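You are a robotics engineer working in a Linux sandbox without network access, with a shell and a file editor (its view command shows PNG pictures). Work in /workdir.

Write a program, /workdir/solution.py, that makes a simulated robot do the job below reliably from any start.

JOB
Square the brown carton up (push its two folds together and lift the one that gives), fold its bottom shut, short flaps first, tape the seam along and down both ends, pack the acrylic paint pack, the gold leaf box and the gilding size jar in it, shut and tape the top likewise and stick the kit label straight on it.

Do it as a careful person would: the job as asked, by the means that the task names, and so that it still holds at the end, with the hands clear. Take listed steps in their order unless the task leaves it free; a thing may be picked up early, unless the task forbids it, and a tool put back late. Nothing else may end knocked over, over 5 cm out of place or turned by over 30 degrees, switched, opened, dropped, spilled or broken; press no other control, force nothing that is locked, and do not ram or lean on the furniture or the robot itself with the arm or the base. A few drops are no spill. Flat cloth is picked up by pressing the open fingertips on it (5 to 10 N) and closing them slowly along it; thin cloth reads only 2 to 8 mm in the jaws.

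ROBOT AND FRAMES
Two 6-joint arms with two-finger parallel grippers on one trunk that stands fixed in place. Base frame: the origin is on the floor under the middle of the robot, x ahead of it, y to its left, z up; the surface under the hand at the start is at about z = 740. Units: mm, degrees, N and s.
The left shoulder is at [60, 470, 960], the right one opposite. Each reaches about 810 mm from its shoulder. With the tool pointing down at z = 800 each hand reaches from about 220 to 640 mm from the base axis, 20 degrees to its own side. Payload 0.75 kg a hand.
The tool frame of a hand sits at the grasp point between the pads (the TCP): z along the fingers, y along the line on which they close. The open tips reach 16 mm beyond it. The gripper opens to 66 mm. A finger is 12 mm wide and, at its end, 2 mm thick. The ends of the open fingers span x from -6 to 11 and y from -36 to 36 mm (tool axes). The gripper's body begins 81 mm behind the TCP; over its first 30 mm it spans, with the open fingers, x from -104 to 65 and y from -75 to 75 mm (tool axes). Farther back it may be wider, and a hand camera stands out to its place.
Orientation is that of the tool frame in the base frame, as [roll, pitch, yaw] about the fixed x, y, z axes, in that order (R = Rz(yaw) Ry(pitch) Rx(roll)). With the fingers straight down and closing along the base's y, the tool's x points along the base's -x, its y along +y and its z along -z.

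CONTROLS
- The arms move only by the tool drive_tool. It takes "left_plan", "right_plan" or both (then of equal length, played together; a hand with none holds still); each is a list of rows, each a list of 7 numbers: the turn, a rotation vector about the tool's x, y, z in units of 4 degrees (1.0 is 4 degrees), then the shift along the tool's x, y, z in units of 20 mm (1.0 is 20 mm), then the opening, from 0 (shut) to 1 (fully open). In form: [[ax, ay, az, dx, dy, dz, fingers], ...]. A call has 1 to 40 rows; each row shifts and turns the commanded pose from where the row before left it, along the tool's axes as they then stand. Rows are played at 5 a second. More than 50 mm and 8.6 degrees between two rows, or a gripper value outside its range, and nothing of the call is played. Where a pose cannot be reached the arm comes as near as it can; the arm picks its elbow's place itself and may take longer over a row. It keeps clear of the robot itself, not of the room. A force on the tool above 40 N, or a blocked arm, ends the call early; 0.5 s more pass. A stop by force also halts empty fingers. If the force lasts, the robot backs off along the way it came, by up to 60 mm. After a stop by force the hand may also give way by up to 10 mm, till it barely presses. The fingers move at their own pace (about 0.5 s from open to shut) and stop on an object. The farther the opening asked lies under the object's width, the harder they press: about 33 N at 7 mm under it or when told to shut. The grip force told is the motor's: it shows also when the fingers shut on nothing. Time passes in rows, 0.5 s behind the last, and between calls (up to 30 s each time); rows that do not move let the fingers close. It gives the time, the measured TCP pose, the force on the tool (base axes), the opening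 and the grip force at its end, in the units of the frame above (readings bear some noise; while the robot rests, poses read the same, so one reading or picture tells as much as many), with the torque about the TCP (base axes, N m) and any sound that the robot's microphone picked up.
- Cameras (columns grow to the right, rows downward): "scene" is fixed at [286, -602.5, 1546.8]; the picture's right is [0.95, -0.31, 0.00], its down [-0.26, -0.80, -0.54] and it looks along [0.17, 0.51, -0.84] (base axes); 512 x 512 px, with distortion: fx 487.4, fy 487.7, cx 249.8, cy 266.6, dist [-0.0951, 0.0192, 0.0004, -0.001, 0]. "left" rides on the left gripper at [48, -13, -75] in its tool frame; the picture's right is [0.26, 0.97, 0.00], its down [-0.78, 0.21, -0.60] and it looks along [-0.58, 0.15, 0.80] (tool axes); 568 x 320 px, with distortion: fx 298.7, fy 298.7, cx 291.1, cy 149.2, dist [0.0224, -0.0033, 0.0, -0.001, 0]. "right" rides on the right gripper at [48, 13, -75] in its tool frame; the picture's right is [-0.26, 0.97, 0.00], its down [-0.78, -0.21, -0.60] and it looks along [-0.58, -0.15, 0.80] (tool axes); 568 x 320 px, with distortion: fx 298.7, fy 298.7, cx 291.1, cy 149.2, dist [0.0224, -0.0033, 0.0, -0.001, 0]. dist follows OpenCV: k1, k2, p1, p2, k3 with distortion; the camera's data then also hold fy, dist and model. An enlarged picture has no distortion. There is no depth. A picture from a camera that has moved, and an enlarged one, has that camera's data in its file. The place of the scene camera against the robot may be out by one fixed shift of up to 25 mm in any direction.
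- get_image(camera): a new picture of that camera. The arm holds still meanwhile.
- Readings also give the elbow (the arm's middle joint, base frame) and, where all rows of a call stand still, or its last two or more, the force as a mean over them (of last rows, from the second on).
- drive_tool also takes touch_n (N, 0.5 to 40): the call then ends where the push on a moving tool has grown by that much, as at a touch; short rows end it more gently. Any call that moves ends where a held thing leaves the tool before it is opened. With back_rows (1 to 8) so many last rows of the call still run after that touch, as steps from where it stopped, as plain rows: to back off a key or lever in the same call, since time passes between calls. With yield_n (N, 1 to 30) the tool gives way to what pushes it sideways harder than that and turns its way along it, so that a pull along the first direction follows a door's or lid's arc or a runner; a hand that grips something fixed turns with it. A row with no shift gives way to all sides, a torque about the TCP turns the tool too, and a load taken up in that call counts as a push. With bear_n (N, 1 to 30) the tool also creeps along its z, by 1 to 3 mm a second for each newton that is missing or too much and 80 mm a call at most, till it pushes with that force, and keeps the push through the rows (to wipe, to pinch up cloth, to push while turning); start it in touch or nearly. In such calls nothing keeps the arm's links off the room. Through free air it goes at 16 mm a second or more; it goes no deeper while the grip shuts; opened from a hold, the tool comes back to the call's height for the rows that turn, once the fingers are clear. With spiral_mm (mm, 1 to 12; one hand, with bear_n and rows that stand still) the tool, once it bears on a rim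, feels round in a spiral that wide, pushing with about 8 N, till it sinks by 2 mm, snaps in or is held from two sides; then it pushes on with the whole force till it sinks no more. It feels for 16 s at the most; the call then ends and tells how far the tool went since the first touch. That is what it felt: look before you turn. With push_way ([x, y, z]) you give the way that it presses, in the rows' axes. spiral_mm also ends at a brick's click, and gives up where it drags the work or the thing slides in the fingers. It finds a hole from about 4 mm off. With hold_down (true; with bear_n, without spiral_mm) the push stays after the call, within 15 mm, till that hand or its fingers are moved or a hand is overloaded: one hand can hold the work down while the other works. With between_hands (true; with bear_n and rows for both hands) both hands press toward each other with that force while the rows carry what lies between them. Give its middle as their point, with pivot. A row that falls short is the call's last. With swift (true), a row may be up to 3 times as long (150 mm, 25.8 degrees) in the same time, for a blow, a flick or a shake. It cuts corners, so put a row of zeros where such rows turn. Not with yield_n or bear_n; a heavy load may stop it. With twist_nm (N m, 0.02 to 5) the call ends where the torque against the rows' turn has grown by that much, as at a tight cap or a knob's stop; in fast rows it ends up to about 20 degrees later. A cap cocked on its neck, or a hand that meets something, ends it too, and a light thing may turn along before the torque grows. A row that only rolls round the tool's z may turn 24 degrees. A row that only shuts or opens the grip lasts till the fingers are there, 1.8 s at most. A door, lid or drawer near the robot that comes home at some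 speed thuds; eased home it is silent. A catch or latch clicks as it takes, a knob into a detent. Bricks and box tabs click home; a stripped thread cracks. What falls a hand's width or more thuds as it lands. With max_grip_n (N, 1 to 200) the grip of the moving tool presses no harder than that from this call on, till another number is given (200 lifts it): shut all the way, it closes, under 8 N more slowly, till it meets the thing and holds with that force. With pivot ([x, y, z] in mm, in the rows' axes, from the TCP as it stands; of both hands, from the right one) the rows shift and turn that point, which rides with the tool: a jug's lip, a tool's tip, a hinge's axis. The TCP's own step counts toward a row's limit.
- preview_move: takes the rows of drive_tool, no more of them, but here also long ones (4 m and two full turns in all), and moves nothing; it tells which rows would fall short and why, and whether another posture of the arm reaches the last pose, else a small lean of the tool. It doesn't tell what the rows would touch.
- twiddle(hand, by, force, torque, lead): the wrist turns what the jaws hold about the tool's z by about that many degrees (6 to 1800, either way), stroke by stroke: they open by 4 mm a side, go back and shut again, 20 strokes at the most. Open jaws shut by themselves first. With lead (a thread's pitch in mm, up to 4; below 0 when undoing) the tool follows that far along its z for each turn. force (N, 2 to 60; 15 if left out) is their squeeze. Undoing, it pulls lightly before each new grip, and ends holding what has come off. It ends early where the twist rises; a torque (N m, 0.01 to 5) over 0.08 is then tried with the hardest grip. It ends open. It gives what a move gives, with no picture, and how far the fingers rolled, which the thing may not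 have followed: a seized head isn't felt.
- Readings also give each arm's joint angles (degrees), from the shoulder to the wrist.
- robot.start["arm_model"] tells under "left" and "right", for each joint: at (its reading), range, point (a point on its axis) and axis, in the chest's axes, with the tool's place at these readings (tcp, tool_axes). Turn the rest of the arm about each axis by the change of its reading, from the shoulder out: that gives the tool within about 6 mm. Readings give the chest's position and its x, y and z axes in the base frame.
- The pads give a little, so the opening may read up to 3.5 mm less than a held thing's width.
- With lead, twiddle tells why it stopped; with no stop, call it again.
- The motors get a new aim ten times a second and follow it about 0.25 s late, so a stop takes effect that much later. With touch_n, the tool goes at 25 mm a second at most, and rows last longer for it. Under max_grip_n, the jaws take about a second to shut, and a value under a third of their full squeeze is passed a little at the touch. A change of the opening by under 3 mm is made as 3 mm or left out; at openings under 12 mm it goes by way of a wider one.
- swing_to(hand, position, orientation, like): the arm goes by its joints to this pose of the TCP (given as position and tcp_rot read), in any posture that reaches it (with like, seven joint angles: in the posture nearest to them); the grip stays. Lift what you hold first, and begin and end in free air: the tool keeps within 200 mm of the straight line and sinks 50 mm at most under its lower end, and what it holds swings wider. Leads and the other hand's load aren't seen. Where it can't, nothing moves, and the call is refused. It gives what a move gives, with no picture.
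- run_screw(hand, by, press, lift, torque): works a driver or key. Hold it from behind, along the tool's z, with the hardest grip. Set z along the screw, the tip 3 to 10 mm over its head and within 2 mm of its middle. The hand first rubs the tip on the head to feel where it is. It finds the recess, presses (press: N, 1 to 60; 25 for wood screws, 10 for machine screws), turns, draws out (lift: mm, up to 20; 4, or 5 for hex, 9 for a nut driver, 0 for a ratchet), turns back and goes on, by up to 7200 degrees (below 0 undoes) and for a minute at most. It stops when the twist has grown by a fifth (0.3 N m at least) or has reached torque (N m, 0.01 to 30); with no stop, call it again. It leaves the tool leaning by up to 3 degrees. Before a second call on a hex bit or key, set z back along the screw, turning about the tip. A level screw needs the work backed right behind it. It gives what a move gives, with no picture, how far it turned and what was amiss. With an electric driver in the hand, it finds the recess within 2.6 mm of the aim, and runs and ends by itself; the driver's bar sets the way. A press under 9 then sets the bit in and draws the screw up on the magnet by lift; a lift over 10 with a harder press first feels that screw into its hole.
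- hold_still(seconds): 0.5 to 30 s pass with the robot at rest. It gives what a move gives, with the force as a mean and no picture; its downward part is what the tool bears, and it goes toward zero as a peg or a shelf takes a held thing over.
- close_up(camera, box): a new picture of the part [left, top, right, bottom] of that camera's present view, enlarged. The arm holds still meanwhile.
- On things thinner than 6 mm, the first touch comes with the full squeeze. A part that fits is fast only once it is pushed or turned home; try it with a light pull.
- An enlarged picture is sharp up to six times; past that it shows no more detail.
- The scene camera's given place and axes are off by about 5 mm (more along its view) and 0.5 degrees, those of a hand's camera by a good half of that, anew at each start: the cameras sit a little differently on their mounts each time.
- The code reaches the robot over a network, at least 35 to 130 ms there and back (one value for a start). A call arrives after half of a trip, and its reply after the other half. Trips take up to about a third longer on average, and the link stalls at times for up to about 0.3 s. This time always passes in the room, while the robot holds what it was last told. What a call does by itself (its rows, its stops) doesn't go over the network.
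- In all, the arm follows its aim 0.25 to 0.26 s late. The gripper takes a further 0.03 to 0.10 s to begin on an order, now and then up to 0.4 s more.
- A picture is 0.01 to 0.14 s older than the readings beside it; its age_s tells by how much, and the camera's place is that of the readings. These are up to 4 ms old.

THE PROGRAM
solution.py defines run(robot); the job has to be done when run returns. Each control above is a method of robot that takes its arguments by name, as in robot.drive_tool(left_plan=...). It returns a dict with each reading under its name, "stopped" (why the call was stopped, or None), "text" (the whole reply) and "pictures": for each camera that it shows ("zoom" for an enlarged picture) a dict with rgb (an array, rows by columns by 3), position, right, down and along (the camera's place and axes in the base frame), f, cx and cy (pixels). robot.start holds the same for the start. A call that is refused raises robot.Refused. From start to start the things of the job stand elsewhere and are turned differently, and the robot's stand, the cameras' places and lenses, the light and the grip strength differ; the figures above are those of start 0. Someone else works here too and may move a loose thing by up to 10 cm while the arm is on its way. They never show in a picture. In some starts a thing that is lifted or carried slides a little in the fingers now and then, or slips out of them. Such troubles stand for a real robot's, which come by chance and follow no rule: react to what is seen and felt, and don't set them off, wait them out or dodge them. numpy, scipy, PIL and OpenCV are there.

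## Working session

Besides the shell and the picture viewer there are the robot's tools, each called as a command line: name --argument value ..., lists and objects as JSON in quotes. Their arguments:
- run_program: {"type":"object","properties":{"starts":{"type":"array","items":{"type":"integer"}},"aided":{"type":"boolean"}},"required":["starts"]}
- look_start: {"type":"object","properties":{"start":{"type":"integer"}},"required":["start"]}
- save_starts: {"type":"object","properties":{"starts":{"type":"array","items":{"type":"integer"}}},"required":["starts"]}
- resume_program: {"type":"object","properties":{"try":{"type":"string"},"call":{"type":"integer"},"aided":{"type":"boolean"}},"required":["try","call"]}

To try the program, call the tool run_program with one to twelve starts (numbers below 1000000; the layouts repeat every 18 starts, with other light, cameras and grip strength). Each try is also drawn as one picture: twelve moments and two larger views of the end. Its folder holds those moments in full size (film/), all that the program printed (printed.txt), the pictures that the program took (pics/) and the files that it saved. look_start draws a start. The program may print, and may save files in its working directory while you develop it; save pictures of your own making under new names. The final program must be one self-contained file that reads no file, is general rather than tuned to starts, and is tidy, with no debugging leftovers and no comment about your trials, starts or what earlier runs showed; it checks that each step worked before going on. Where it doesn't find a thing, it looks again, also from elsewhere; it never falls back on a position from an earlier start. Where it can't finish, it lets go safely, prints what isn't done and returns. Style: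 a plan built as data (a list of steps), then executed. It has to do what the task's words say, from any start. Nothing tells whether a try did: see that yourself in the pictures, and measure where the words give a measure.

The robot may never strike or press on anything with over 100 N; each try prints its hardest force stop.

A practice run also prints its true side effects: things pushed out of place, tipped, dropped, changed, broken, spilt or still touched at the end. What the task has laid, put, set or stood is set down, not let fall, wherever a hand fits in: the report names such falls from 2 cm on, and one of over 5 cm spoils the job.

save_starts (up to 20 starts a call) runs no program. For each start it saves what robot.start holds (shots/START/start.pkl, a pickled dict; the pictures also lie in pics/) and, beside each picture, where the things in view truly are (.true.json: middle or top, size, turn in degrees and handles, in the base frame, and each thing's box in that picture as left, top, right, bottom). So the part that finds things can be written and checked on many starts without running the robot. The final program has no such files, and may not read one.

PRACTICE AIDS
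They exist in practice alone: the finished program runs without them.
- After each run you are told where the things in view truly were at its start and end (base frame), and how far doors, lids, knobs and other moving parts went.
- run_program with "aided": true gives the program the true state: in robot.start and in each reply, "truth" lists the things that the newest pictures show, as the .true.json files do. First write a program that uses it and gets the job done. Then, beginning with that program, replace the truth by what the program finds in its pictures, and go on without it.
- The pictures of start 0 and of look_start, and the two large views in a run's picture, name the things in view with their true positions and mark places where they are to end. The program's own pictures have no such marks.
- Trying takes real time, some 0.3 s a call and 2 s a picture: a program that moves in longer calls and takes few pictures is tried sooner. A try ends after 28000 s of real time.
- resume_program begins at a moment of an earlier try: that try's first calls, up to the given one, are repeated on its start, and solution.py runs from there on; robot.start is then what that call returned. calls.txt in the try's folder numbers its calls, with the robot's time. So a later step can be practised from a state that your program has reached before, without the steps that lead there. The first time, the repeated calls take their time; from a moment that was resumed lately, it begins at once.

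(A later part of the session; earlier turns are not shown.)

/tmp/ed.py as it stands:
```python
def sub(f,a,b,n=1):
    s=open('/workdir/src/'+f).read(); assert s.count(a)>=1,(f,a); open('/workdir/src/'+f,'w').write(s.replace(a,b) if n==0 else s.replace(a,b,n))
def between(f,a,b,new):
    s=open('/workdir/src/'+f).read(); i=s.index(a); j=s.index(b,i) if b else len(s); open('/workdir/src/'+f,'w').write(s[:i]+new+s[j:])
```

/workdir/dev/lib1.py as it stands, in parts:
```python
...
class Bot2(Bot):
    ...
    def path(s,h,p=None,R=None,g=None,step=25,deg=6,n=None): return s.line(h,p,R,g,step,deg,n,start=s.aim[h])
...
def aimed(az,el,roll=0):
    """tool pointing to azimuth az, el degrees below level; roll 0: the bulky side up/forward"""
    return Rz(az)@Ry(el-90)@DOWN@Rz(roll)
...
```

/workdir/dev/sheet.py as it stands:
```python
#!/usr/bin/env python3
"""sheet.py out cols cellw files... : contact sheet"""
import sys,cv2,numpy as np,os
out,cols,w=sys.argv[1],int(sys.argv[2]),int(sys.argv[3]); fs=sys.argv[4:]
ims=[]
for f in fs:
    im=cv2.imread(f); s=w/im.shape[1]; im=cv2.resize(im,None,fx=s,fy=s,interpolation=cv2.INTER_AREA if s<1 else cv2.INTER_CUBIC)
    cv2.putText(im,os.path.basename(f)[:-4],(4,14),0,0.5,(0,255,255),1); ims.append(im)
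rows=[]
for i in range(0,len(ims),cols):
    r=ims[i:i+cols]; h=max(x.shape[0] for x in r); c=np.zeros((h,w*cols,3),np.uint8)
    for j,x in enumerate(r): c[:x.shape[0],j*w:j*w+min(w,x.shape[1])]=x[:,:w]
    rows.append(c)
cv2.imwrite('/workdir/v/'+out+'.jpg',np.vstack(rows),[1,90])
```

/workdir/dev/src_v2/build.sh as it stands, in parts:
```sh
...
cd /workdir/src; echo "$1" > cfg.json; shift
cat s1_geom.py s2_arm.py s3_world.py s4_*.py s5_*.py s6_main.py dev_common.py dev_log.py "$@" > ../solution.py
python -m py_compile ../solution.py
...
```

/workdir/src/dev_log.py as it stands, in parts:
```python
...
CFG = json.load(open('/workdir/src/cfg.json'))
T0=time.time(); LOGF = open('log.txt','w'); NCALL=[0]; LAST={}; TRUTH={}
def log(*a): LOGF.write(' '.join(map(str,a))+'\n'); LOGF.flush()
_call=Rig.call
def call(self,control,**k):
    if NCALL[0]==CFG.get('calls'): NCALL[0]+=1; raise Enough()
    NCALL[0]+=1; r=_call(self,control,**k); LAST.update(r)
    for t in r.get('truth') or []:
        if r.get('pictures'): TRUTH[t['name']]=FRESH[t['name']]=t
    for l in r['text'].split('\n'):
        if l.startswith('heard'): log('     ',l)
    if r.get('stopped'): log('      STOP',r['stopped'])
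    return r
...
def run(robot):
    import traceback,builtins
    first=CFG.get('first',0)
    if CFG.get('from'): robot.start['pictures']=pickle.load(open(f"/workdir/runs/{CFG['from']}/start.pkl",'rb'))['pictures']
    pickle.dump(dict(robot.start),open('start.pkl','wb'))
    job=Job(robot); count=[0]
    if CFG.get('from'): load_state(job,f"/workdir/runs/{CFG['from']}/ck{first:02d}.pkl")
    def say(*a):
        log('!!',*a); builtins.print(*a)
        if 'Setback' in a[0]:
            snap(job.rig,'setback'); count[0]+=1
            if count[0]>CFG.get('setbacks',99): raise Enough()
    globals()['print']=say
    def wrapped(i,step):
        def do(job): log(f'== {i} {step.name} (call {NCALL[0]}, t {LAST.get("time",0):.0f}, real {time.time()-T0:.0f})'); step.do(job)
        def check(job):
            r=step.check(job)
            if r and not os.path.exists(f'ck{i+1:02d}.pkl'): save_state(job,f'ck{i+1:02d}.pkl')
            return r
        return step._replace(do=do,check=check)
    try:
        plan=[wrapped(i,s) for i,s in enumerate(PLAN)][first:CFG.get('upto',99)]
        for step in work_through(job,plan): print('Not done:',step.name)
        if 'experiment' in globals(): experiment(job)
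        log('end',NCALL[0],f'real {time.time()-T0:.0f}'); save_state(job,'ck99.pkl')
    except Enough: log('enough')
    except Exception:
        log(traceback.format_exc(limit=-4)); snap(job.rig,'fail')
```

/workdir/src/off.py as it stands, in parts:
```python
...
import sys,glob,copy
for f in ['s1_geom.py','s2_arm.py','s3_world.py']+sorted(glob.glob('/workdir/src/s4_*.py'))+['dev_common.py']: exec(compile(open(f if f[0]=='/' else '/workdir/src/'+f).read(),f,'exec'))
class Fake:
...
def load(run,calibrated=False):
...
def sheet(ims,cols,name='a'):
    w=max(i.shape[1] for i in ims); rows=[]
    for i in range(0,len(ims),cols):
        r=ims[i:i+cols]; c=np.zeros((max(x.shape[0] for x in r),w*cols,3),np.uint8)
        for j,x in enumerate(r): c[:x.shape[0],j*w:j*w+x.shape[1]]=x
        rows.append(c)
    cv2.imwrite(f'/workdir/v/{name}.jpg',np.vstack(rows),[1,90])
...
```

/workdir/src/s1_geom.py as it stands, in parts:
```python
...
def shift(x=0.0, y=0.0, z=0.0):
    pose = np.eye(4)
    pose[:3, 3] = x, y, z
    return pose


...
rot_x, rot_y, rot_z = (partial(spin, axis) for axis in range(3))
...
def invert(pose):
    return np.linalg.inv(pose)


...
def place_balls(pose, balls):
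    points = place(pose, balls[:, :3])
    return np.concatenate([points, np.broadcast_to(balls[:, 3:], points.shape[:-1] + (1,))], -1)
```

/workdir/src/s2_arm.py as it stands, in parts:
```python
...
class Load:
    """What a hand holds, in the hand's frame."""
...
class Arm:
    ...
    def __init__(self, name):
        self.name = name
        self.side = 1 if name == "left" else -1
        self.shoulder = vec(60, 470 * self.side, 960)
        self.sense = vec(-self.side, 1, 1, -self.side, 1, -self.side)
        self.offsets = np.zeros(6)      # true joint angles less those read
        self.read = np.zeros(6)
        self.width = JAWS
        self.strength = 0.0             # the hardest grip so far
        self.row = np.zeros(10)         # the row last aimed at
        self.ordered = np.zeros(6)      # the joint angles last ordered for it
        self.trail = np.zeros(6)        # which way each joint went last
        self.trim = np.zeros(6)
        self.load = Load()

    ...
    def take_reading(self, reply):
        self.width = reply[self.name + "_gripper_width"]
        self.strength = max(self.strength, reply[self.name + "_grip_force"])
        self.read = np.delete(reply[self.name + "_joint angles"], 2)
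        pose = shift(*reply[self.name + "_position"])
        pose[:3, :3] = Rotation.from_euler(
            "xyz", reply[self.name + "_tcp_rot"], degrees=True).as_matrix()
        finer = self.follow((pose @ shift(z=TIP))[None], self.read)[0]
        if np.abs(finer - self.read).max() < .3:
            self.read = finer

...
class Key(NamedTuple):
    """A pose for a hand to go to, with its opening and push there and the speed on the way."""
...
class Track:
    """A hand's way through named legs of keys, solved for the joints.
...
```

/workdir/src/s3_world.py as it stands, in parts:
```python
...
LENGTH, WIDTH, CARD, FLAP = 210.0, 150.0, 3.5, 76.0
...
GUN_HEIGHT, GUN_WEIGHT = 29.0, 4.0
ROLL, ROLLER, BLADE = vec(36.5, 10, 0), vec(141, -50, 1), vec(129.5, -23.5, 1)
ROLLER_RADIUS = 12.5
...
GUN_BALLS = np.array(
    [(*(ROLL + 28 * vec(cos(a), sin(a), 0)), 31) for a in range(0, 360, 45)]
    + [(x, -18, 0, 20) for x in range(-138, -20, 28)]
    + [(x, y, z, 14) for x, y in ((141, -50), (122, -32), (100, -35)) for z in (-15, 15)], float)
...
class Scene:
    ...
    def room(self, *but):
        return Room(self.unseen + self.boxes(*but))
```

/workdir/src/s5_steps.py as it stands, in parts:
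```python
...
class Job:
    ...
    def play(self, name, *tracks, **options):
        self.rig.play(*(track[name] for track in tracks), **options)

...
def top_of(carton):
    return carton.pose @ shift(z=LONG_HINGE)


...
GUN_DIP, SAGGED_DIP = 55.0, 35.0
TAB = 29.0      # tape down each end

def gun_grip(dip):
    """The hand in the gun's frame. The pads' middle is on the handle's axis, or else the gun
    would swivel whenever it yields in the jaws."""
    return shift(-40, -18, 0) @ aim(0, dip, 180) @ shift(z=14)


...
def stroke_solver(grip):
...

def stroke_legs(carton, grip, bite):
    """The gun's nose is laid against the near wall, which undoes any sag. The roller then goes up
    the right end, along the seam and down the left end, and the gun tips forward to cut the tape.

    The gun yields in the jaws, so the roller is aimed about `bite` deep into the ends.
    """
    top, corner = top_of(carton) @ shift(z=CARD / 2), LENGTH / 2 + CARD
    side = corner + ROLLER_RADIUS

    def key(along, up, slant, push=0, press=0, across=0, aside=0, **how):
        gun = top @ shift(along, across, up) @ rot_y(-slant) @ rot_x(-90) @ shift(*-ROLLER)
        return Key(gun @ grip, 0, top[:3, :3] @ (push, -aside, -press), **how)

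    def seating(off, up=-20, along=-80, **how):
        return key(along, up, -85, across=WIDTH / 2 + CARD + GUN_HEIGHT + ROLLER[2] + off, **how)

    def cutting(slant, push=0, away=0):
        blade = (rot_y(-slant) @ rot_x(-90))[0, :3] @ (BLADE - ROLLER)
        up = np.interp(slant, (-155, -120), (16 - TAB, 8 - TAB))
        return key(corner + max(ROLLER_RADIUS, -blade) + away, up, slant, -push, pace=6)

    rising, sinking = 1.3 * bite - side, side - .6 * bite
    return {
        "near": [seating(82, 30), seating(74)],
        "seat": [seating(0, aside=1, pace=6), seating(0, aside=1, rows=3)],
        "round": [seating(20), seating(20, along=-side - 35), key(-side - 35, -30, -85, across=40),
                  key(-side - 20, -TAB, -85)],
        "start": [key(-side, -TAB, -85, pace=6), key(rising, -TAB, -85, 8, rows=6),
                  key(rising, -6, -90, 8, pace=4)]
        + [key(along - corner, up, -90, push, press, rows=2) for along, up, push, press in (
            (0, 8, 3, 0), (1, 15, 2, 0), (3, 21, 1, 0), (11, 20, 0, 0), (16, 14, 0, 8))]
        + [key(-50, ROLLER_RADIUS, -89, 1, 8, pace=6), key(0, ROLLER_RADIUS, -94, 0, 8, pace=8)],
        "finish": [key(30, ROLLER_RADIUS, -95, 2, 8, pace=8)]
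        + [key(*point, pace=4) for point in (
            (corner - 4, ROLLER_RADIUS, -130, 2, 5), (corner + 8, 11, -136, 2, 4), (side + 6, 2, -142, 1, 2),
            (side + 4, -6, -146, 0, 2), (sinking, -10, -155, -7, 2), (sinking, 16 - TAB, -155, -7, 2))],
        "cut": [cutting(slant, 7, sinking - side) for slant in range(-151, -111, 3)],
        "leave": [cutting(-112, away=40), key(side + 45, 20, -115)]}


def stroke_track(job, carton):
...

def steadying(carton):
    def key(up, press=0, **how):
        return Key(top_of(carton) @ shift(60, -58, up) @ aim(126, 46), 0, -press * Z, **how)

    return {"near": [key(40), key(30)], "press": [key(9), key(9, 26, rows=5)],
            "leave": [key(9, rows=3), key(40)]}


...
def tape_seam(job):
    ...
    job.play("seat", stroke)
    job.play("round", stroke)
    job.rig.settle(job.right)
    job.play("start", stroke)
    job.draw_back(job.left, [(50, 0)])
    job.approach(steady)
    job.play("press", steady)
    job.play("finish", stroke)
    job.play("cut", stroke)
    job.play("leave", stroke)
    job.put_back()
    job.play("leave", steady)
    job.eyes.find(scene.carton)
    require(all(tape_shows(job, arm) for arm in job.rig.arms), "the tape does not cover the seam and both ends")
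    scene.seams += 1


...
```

```bash
cd /workdir; grep -v "confirm\|in hand\|true up" runs/087_start36/log.txt | sed 's/  */ /g' | cut -c1-150 | tail -n +5; cat > /tmp/lastp.py <<'P'
import pickle,glob,cv2,numpy as np,sys,os,subprocess
fs=[]
for f in sorted(glob.glob(f'/workdir/runs/{sys.argv[1]}/p0*.pkl'))[-int(sys.argv[2]):]:
    d=pickle.load(open(f,'rb')); fs.append('/tmp/'+f[-9:-4]+'_'+d['cam']+'.jpg'); cv2.imwrite(fs[-1],d['shot']['rgb'][...,::-1])
subprocess.run(['python','/workdir/dev/sheet.py','a','3','520']+fs,cwd='/workdir')
for f in fs: os.remove(f)
P
python /tmp/lastp.py 087_start36 3
```

```text
 594 round r [ 485 -315 984] e[ 0.9 -5. -1. ] r0.3 F[-7 -3 -5] w21.8
 slant -85 roller [-144.1 -32.5] across -0
 heard: rip, rip, rip, rip, rip
 heard: rip
 601 start r [ 397 -176 1037] e[ 5.7 -3.6 5.9] r1.5 F[-2 -6 4] w21.8
 602 away l [ 333 -108 896] e[-2.9 0.4 -5.5] r0.7 F[ 0 0 -5] w62.6
 607 press l [383 -78 851] e[-0.6 0.8 -0.9] r0.6 F[-4 2 16] w0.0
 heard: rip, rip, rip, rip
 heard: rip, rip
 609 finish r [242 55 939] e[ 6.9 -3.1 4.5] r1.6 F[-2 -4 -2] w24.0
 slant -144 roller [126.1 -38.5] across 15
 heard: rip, snap
 611 cut r [263 26 968] e[ 8.8 -4.9 2.3] r1.6 F[-3 15 -8] w24.5
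 slant -129 roller [129.9 -37.7] across 20
 613 cut r [283 -5 990] e[ 9.3 -5.5 3.9] r1.8 F[-1 14 -6] w24.6
 slant -115 roller [134.8 -32.5] across 20
 615 cut r [302 -31 999] e[11.4 -7.1 2.9] r2.3 F[-1 12 -4] w24.6
 slant -103 roller [138.5 -28.1] across 18
 625 down r [ 452 -585 762] e[ 2.3 -0.2 3.1] r0.6 F[-3 1 3] w21.8
 628 find None [317/356 d0.5 n15 p3] up [ 367.8 -157.6 792.2] az 123.9 tilt 0 sh 91 fl [90. 90. 90. 90.] [90. 90. 90. 90.]
 639 find None [267/293 d0.5 n1 p3] up [ 367.6 -158.1 792.2] az 124.0 tilt 0 sh 91 fl [90. 90. 90. 90.] [90. 90. 90. 90.]
end 642 real 183
```

View /workdir/v/a.jpg

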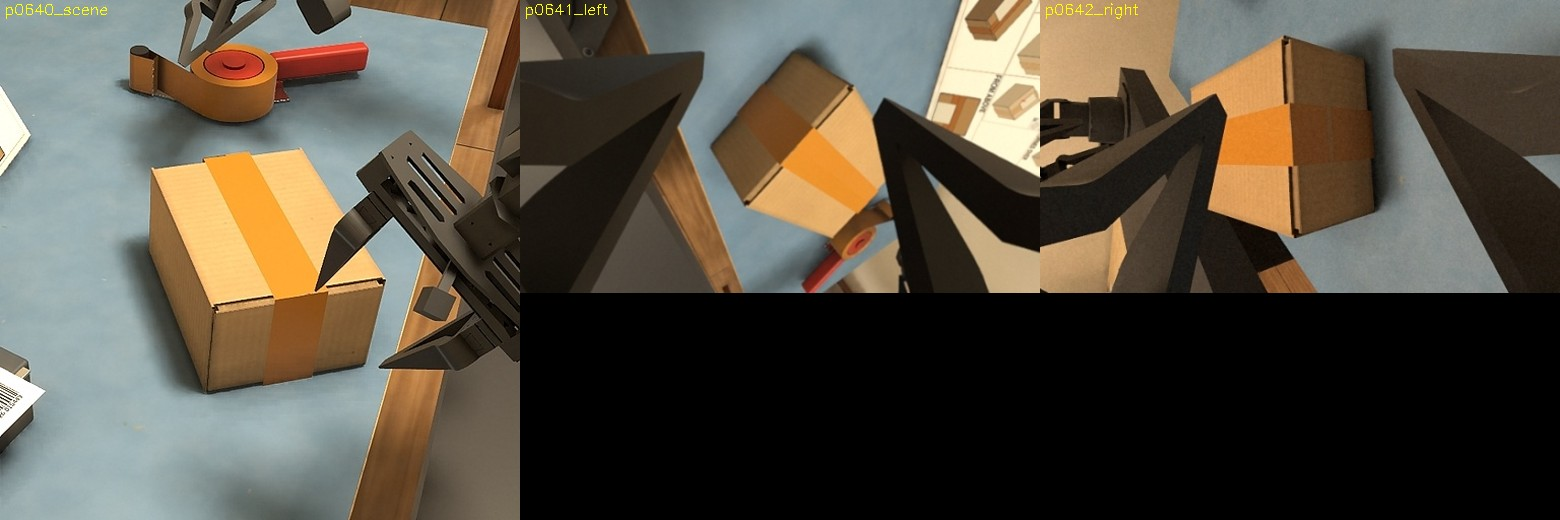

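```bash
cd /workdir/src; python - <<'P'
import sys; sys.path.insert(0,'/tmp')
from ed import *
f='s5_steps.py'
sub(f,"TAB = 29.0      # tape down each end","TAB = 36.0      # how far down each end the roller goes")
between(f,"def stroke_legs(","def steadying(",'''def stroke_legs(carton, grip, bite):
    """The gun's nose is laid against the near wall, which undoes any sag. The roller then goes up
    the right end, along the seam and down the left end, and the gun tips forward to cut the tape.

    The gun yields in the jaws, so the roller is aimed `bite` deep into the ends; at the left end,
    the yielding takes it lower and nearer than it is aimed.
    """
    top, corner = top_of(carton) @ shift(z=CARD / 2), LENGTH / 2 + CARD
    side = corner + ROLLER_RADIUS

    def key(along, up, slant, push=0, press=0, across=0, aside=0, **how):
        gun = top @ shift(along, across, up) @ rot_y(-slant) @ rot_x(-90) @ shift(*-ROLLER)
        return Key(gun @ grip, 0, top[:3, :3] @ (push, -aside, -press), **how)

    def seating(off, up=-20, along=-80, **how):
        return key(along, up, -85, across=WIDTH / 2 + CARD + GUN_HEIGHT + ROLLER[2] + off, **how)

    def left_end(slant, push=5, away=-bite):
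        blade = (rot_y(-slant) @ rot_x(-90))[0, :3] @ (BLADE - ROLLER)
        up = np.interp(slant, (-155, -120), (18, 10)) - TAB
        return key(corner + max(ROLLER_RADIUS, -blade) + away, up, slant, -push, across=-6, pace=3)

    rising = bite + 5 - side
    return {
        "near": [seating(82, 30), seating(74)],
        "seat": [seating(0, aside=1, pace=6), seating(0, aside=1, rows=3)],
        "round": [seating(20), seating(20, along=-side - 35), key(-side - 35, -30, -85, across=40),
                  key(-side - 20, -TAB, -85)],
        "start": [key(-side, -TAB, -85, pace=6), key(rising, -TAB, -85, 8, rows=6),
                  key(rising, -6, -90, 8, pace=4)]
        + [key(along - corner, up, -90, push, press, rows=2) for along, up, push, press in (
            (0, 8, 3, 0), (1, 15, 2, 0), (3, 21, 1, 0), (11, 20, 0, 0), (16, 14, 0, 8))]
        + [key(-50, ROLLER_RADIUS, -89, 1, 8, pace=6), key(0, ROLLER_RADIUS, -94, 0, 8, pace=8)],
        "finish": [key(30, ROLLER_RADIUS, -95, 2, 8, pace=8)]
        + [key(*point, pace=4) for point in (
            (corner - 4, ROLLER_RADIUS, -130, 2, 5), (corner + 8, 11, -136, 2, 4), (side + 6, 2, -142, 1, 2),
            (side + 4, -6, -146, 0, 2), (side - bite, -10, -155, -5, 2, -6))]
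        + [left_end(slant) for slant in range(-155, -117, 3)],
        "leave": [left_end(-118, 0, 40)._replace(pace=8), key(side + 45, 20, -115)]}


def stroke_track(job, carton):
    grip, scene = gun_grip(GUN_DIP), job.scene
    return Track(job.right, stroke_legs(carton, grip, 7 + 3 * job.retries),
                 scene.room(scene.carton, scene.gun, *scene.items),
                 load=Load(place_balls(invert(grip), GUN_BALLS)), solver=stroke_solver(grip))


''')
sub(f,'''    job.play("cut", stroke)
''','')
f='s2_arm.py'
sub(f,"        self.strength = 0.0             # the hardest grip so far\n","")
sub(f,'''        self.strength = max(self.strength, reply[self.name + "_grip_force"])\n''',"")
sub('dev_log.py','''    NCALL[0]+=1; r=_call(self,control,**k); LAST.update(r)
''','''    NCALL[0]+=1; r=_call(self,control,**k); LAST.update(r)
    for h in('left','right'): STRENGTH[h]=max(STRENGTH.get(h,0),r.get(h+'_grip_force',0))
''')
sub('dev_log.py',"T0=time.time();","STRENGTH={}; T0=time.time();")
sub('dev_log.py',"log('end',NCALL[0],","log('end',NCALL[0],STRENGTH,")
P
cat dry.py; cat /tmp/dall.sh; cat /tmp/w1.py
```

```text
"""planning dry run: python dry.py layouts [-v]"""
import sys
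for f in('s1_geom','s2_arm','s3_world','s4_1pic','s4_2eyes','s5_steps','s6_main','dev_common'): exec(compile(open(f'/workdir/src/{f}.py').read(),f,'exec'))
V='-v' in sys.argv; THR=12 if V else 5.5
class Fake:
    class Refused(Exception): pass
    def __init__(s,n): s.start=pickle.load(open(f'/workdir/shots/{n}/start.pkl','rb'))
ROWS=[0]; NEAR_ARMS=[99,'']; STEP=['']
def drive(self,rows,**o):
    n=len(next(iter(rows.values()))); ROWS[0]+=n+3
    B=[a.balls(rows[a][:,:6],rows[a][:,6]) if a in rows else a.body()[None] for a in self.arms]
    g=ball_gaps(*B).min()
    if g<NEAR_ARMS[0]: NEAR_ARMS[:]=g,STEP[0]+'/'+LEG[0]
    for a,r in rows.items():
        if np.abs(r[0,:6]-a.row[:6]).max()>36: print('   !! jump',STEP[0],a.name,a.row[:6],r[0,:6])
        a.row=r[-1].copy(); a.read=a.row[:6].copy(); a.width=max(a.row[6]*JAWS,0)
        if a.row[6]==0: a.width=3
tape_shows=lambda *a:True
LEG=['']; _pl=Rig.play
def _play(s,*l,**o): LEG[0]=l[0].name+l[0].arm.name[0]; _pl(s,*l,**o); LEG[0]+='+'
Rig.play=_play
Grasp.holds=True; Rig.drive=drive; Rig.wait=lambda s,t:None
for k in('find','confirm'): setattr(Eyes,k,lambda s,*a,**k:True)
_T=Track.__init__
def _init(s,arm,legs,room,*a,**k): s.room=room; _T(s,arm,legs,room,*a,**k)
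Track.__init__=_init
def why(t):
    if t.rows is None: return t.arm.name[0]+':reach'
    Q=t.rows[:,:6]; js=joint_spare(Q)
    leg=lambda i:next(n for n,sp in t.spans.items() if i<sp[-1].stop)
    if js<=t.spare+.01:
        m=np.minimum(Q-JOINT_LOW-3,JOINT_HIGH-Q-3); m[:,2]=Q[:,2]-22; m[1:]=np.minimum(m[1:],35-np.abs(np.diff(Q,axis=0))); i,j=np.unravel_index(m.argmin(),m.shape)
        return f'{t.arm.name[0]}:q{j+1}={Q[i,j]:.0f}@{leg(i)}'
    B=t.balls(); i=t.room.gaps(B).argmin(); b=B[i,FIRST_FOREARM_BALL:]; D=np.array([x.distance(b[:,:3])-b[:,3] for x in t.room.boxes]); k,j=np.unravel_index(D.argmin(),D.shape)
    if D.min()-3>t.spare+.01: return f'{t.arm.name[0]}:table@{leg(i)}'
    return f'{t.arm.name[0]}:box{origin(t.room.boxes[k].pose).round().astype(int)}ball{j}@{leg(i)}'
_f=feasible; LOG=[]
def feasible(o,what):
    if o is not None and (V or o.spare<THR):
        m=f'{STEP[0][:11]}/{what[:6]}: {o.spare:.0f}'+''.join(' '+why(t) for t in getattr(o,'tracks',[o]) if t.spare<THR)+(f' lim {o.limit:.0f}' if getattr(o,'limit',99)<THR else '')
        if m not in LOG and not (m.startswith('pack') and o.spare>2.5 and not V): LOG.append(m)
    return _f(o,what)
_sa=set_aside
def set_aside(job,items,moves): LOG.append('ASIDE@'+STEP[0][:9]); _sa(job,items,moves)
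def make(n):
    job=Job(Fake(n)); Eyes.survey=lambda s:fill_scene(s.scene,n); return job
def dry(n,upto=99):
    job=make(n); t0=time.time(); ROWS[0]=0; NEAR_ARMS[:]=99,''; LOG.clear(); places=[]
    for st in PLAN[:upto]:
        STEP[0]=st.name; t=time.time()
        try: st.do(job); require(st.check(job),'check')
        except Trouble as e: print(n,'FAIL',st.name,e,LOG); return job
        c=job.scene.carton
        if 'ready' in st.name: places.append((*origin(c.base if c.shear<45 else c.pose)[:2].round().astype(int).tolist(),round(heading(c.pose))))
        if V: print(f'{st.name:30s} {time.time()-t:.1f}s',show(c),LOG); LOG.clear()
    print(n,f'ok {time.time()-t0:.0f}s sim {ROWS[0]/5:.0f}s arms {NEAR_ARMS[0]:.0f} ({NEAR_ARMS[1]})',places,LOG); return job
if __name__=='__main__' and len(sys.argv)>1:
    for n in (range(18) if sys.argv[1]=='all' else map(int,sys.argv[1].split(','))): dry(n)
cd /workdir/src; export OMP_NUM_THREADS=1 OPENBLAS_NUM_THREADS=1
(timeout ${T:-560} python -u dry.py ${1:-0,1,2,3,4,5,6,7,8} > /tmp/d1.txt 2>&1 &  timeout ${T:-560} python -u dry.py ${2:-9,10,11,12,13,14,15,16,17} > /tmp/d2.txt 2>&1; wait); cat /tmp/d1.txt /tmp/d2.txt
import sys; A=sys.argv[1:]; sys.argv=sys.argv[:1]
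exec(open('/workdir/src/dry.py').read())
def whym(m,boxes):
    s=f'{m.spare:.0f} '+' '.join(why(t) for t in m.tracks if t.spare<8)
    if m.limit<8 and m.cartons:
        B=m.carton_balls(); G=np.array([gaps(B,[b]) for b in boxes]); k,i=np.unravel_index(G.argmin(),G.shape); s+=f' lim box{origin(boxes[k].pose).round()} at {i} gap {G.min():.0f}'
    return s
import copy
def upto(n,k):
    """dry job after k steps, cached"""
    f=f'/tmp/dry_{n}_{k}.pkl'
    job=dry(n,k); return job
def top_view(job,tracks,name,cartons=()):
    s=job.scene; im=np.full((760,1200,3),255,np.uint8); px=lambda p:np.c_[(560-p[:,1])*.9,(850-p[:,0])*.9].astype(np.int32)
    for b,c in [(s.table,(255,220,200))]+[(b,(150,150,150)) for b in ROBOT_BOXES]+[(b,c) for t,c in zip([s.carton,s.gun,s.feeder,s.leaflet,*s.items],[(60,120,180),(0,0,255),(0,0,0),(200,0,200),(0,160,0),(0,200,255),(120,120,120)]) for b in t.boxes()]:
        cv2.fillConvexPoly(im,cv2.convexHull(px(b.dots(20))),c)
    for t in tracks:
        if t.rows is None: continue
        B=t.balls()[::4].reshape(-1,4); B=B[B[:,2]-B[:,3]<800]
        for p,r in zip(px(B),B[:,3]): cv2.circle(im,tuple(p.tolist()),int(r*.9),(255,0,0),1)
    cv2.imwrite(f'/workdir/v/{name}.png',im)
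```

```bash
cd /workdir/src; wc -l *.py; cat build.sh; ls /workdir /workdir/dev; ls /tmp/*.py /tmp/*.sh
```

```text
    66 dev_common.py
   140 dev_log.py
    58 dry.py
    54 off.py
   193 s1_geom.py
   444 s2_arm.py
   252 s3_world.py
   294 s4_1pic.py
   263 s4_2eyes.py
  1001 s5_steps.py
   117 s6_main.py
  2882 total
#!/bin/bash
# build.sh 'json cfg' extra files...
cd /workdir/src; echo "$1" > cfg.json; shift
cat s1_geom.py s2_arm.py s3_world.py s4_*.py s5_*.py s6_main.py dev_common.py dev_log.py "$@" > ../solution.py
python -m py_compile ../solution.py
python - <<'P'
import json,pickle
c=json.load(open('cfg.json'))
if c.get('from'): print('resume',c['from'],pickle.load(open(f"/workdir/runs/{c['from']}/ck{c['first']:02d}.pkl",'rb'))['n'])
P
/workdir:
__pycache__
dev
pics
runs
shots
solution.py
src
start0
v

/workdir/dev:
007_start13.pkl
007_start8.pkl
col0.py
dry.py
e1.py
e10.py
e11.py
e12.py
e13.py
e14.py
e15.py
e16.py
e17.py
e18.py
e2.py
e3.py
e4.py
e5.py
e6.py
e7.py
e8.py
e9.py
grid.py
gun0.py
gun1.py
kin.py
lay.py
lib0.py
lib1.py
mk.sh
p.sh
s040.pkl
s042.pkl
s043.pkl
s044.pkl
s046.pkl
sheet.py
src_v1
src_v2
steps0.py
steps1.py
steps2.py
t.py
t2.py
t3.py
t4.py
t5.py
tape0.py
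vis0.py
/tmp/a1.py
/tmp/a2.py
/tmp/a3.py
/tmp/a4.py
/tmp/a5.py
/tmp/a6.py
/tmp/b1.py
/tmp/b2.py
/tmp/b3.py
/tmp/b4.py
/tmp/c1.py
/tmp/collect.py
/tmp/dall.sh
/tmp/e.py
/tmp/e1.py
/tmp/e2.py
/tmp/e3.py
/tmp/e4.py
/tmp/e5.py
/tmp/ed.py
/tmp/fine.py
/tmp/g1.py
/tmp/g2.py
/tmp/g3.py
/tmp/g4.py
/tmp/lastp.py
/tmp/lay.py
/tmp/lg.sh
/tmp/o1.py
/tmp/p1.py
/tmp/pack.py
/tmp/peek.py
/tmp/r1.py
/tmp/r2.py
/tmp/r3.py
/tmp/t.py
/tmp/t1.py
/tmp/t2.py
/tmp/t3.py
/tmp/t4.py
/tmp/top.py
/tmp/w1.py
/tmp/w2.py
/tmp/x.py
/tmp/x1.py
```

```bash
cd /workdir/src; cat s6_main.py
```

```text
# ---------------------------------------------------------------------------- checks

def seen_carton(job):
    job.eyes.find(job.scene.carton)
    return job.scene.carton


def lies_ready(job):
    carton = seen_carton(job)
    return carton.shear > 20 or square_move(job, carton).spare > 0


def is_square(job):
    return abs(seen_carton(job).shear - 90) < 13


def is_set(job, standing, work):
    carton = seen_carton(job)
    return carton.stands == standing and work(job, carton).spare > 0


def flaps_within(job, walls, least, most):
    angles = seen_carton(job).flaps[0, list(walls)]
    return least < angles.min() and angles.max() < most


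def is_shut(job):
    return flaps_within(job, range(4), 70, 100)


def is_taped(job, seams):
    return job.scene.seams >= seams and is_shut(job)


def is_packed(job, index):
    seen_carton(job)
    return job.scene.items[index].slot is not None


def is_labelled(job):
    seen_carton(job)
    return True


# ---------------------------------------------------------------------------- the plan

class Step(NamedTuple):
    name: str
    do: Callable
    check: Callable
    anchor: bool = False    # after a setback, the work goes on from the last anchor


def setting(name, standing, places, work):
    return Step(name, partial(set_carton, standing=standing, places=places, work=work),
                partial(is_set, standing=standing, work=work), anchor=True)


def sealing(end, seams):
    return [Step(f"fold the short {end} flaps", fold_short_flaps,
                 partial(flaps_within, walls=(LEFT, RIGHT), least=55, most=100)),
            Step(f"fold the long {end} flaps", fold_long_flaps, is_shut),
            Step(f"tape the {end}", tape_seam, partial(is_taped, seams=seams))]


def spreading(kind, walls):
    return Step(f"spread the {kind} flaps", partial(spread_flaps, walls=walls),
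                partial(flaps_within, walls=walls, least=-90, most=-12))


PLAN = [
    Step("find the things", lambda job: job.eyes.survey(), lambda job: not job.scene.unseen, anchor=True),
    Step("lay the flat carton ready", lay_carton_ready, lies_ready, anchor=True),
    Step("square the carton up", square_carton, is_square),
    setting("stand it bottom up", True, sealing_places, sealing_move),
    *sealing("bottom", 1),
    setting("lay it on its side", False, turning_places, standing_move),
    setting("stand it top up", True, packing_places, packing_move),
    spreading("long", (NEAR, FAR)),
    spreading("short", (LEFT, RIGHT)),
    *(Step(f"pack the {item.name}", partial(pack_item, index=index), partial(is_packed, index=index))
      for index, item in enumerate(Scene().items)),
    Step("draw it over for taping", tow_to_sealing, partial(is_set, standing=True, work=sealing_move),
         anchor=True),
    *sealing("top", 2),
    Step("stick the label on", stick_label, is_labelled, anchor=True),
]
MOST_RETRIES = 3


def work_through(job, plan):
    """Carry out the steps, going back after setbacks; returns those that are not done."""
    index, begun, retries = 0, 0, [0] * len(plan)
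    while index < len(plan):
        step, job.retries = plan[index], retries[index]
        try:
            if index >= begun or not step.check(job):
                begun = max(begun, index + 1)
                step.do(job)
                require(step.check(job), "it has not worked")
            index += 1
        except Trouble as trouble:
            print(f"Setback at '{step.name}': {trouble}")
            with suppress(Trouble):
                job.let_go()
            retries[index] += 1
            if retries[index] > MOST_RETRIES:
                break
            while index and not plan[index].anchor:
                index -= 1
    return plan[index:]


def run(robot):
    job = Job(robot)
    for step in work_through(job, PLAN):
        print("Not done:", step.name)
```

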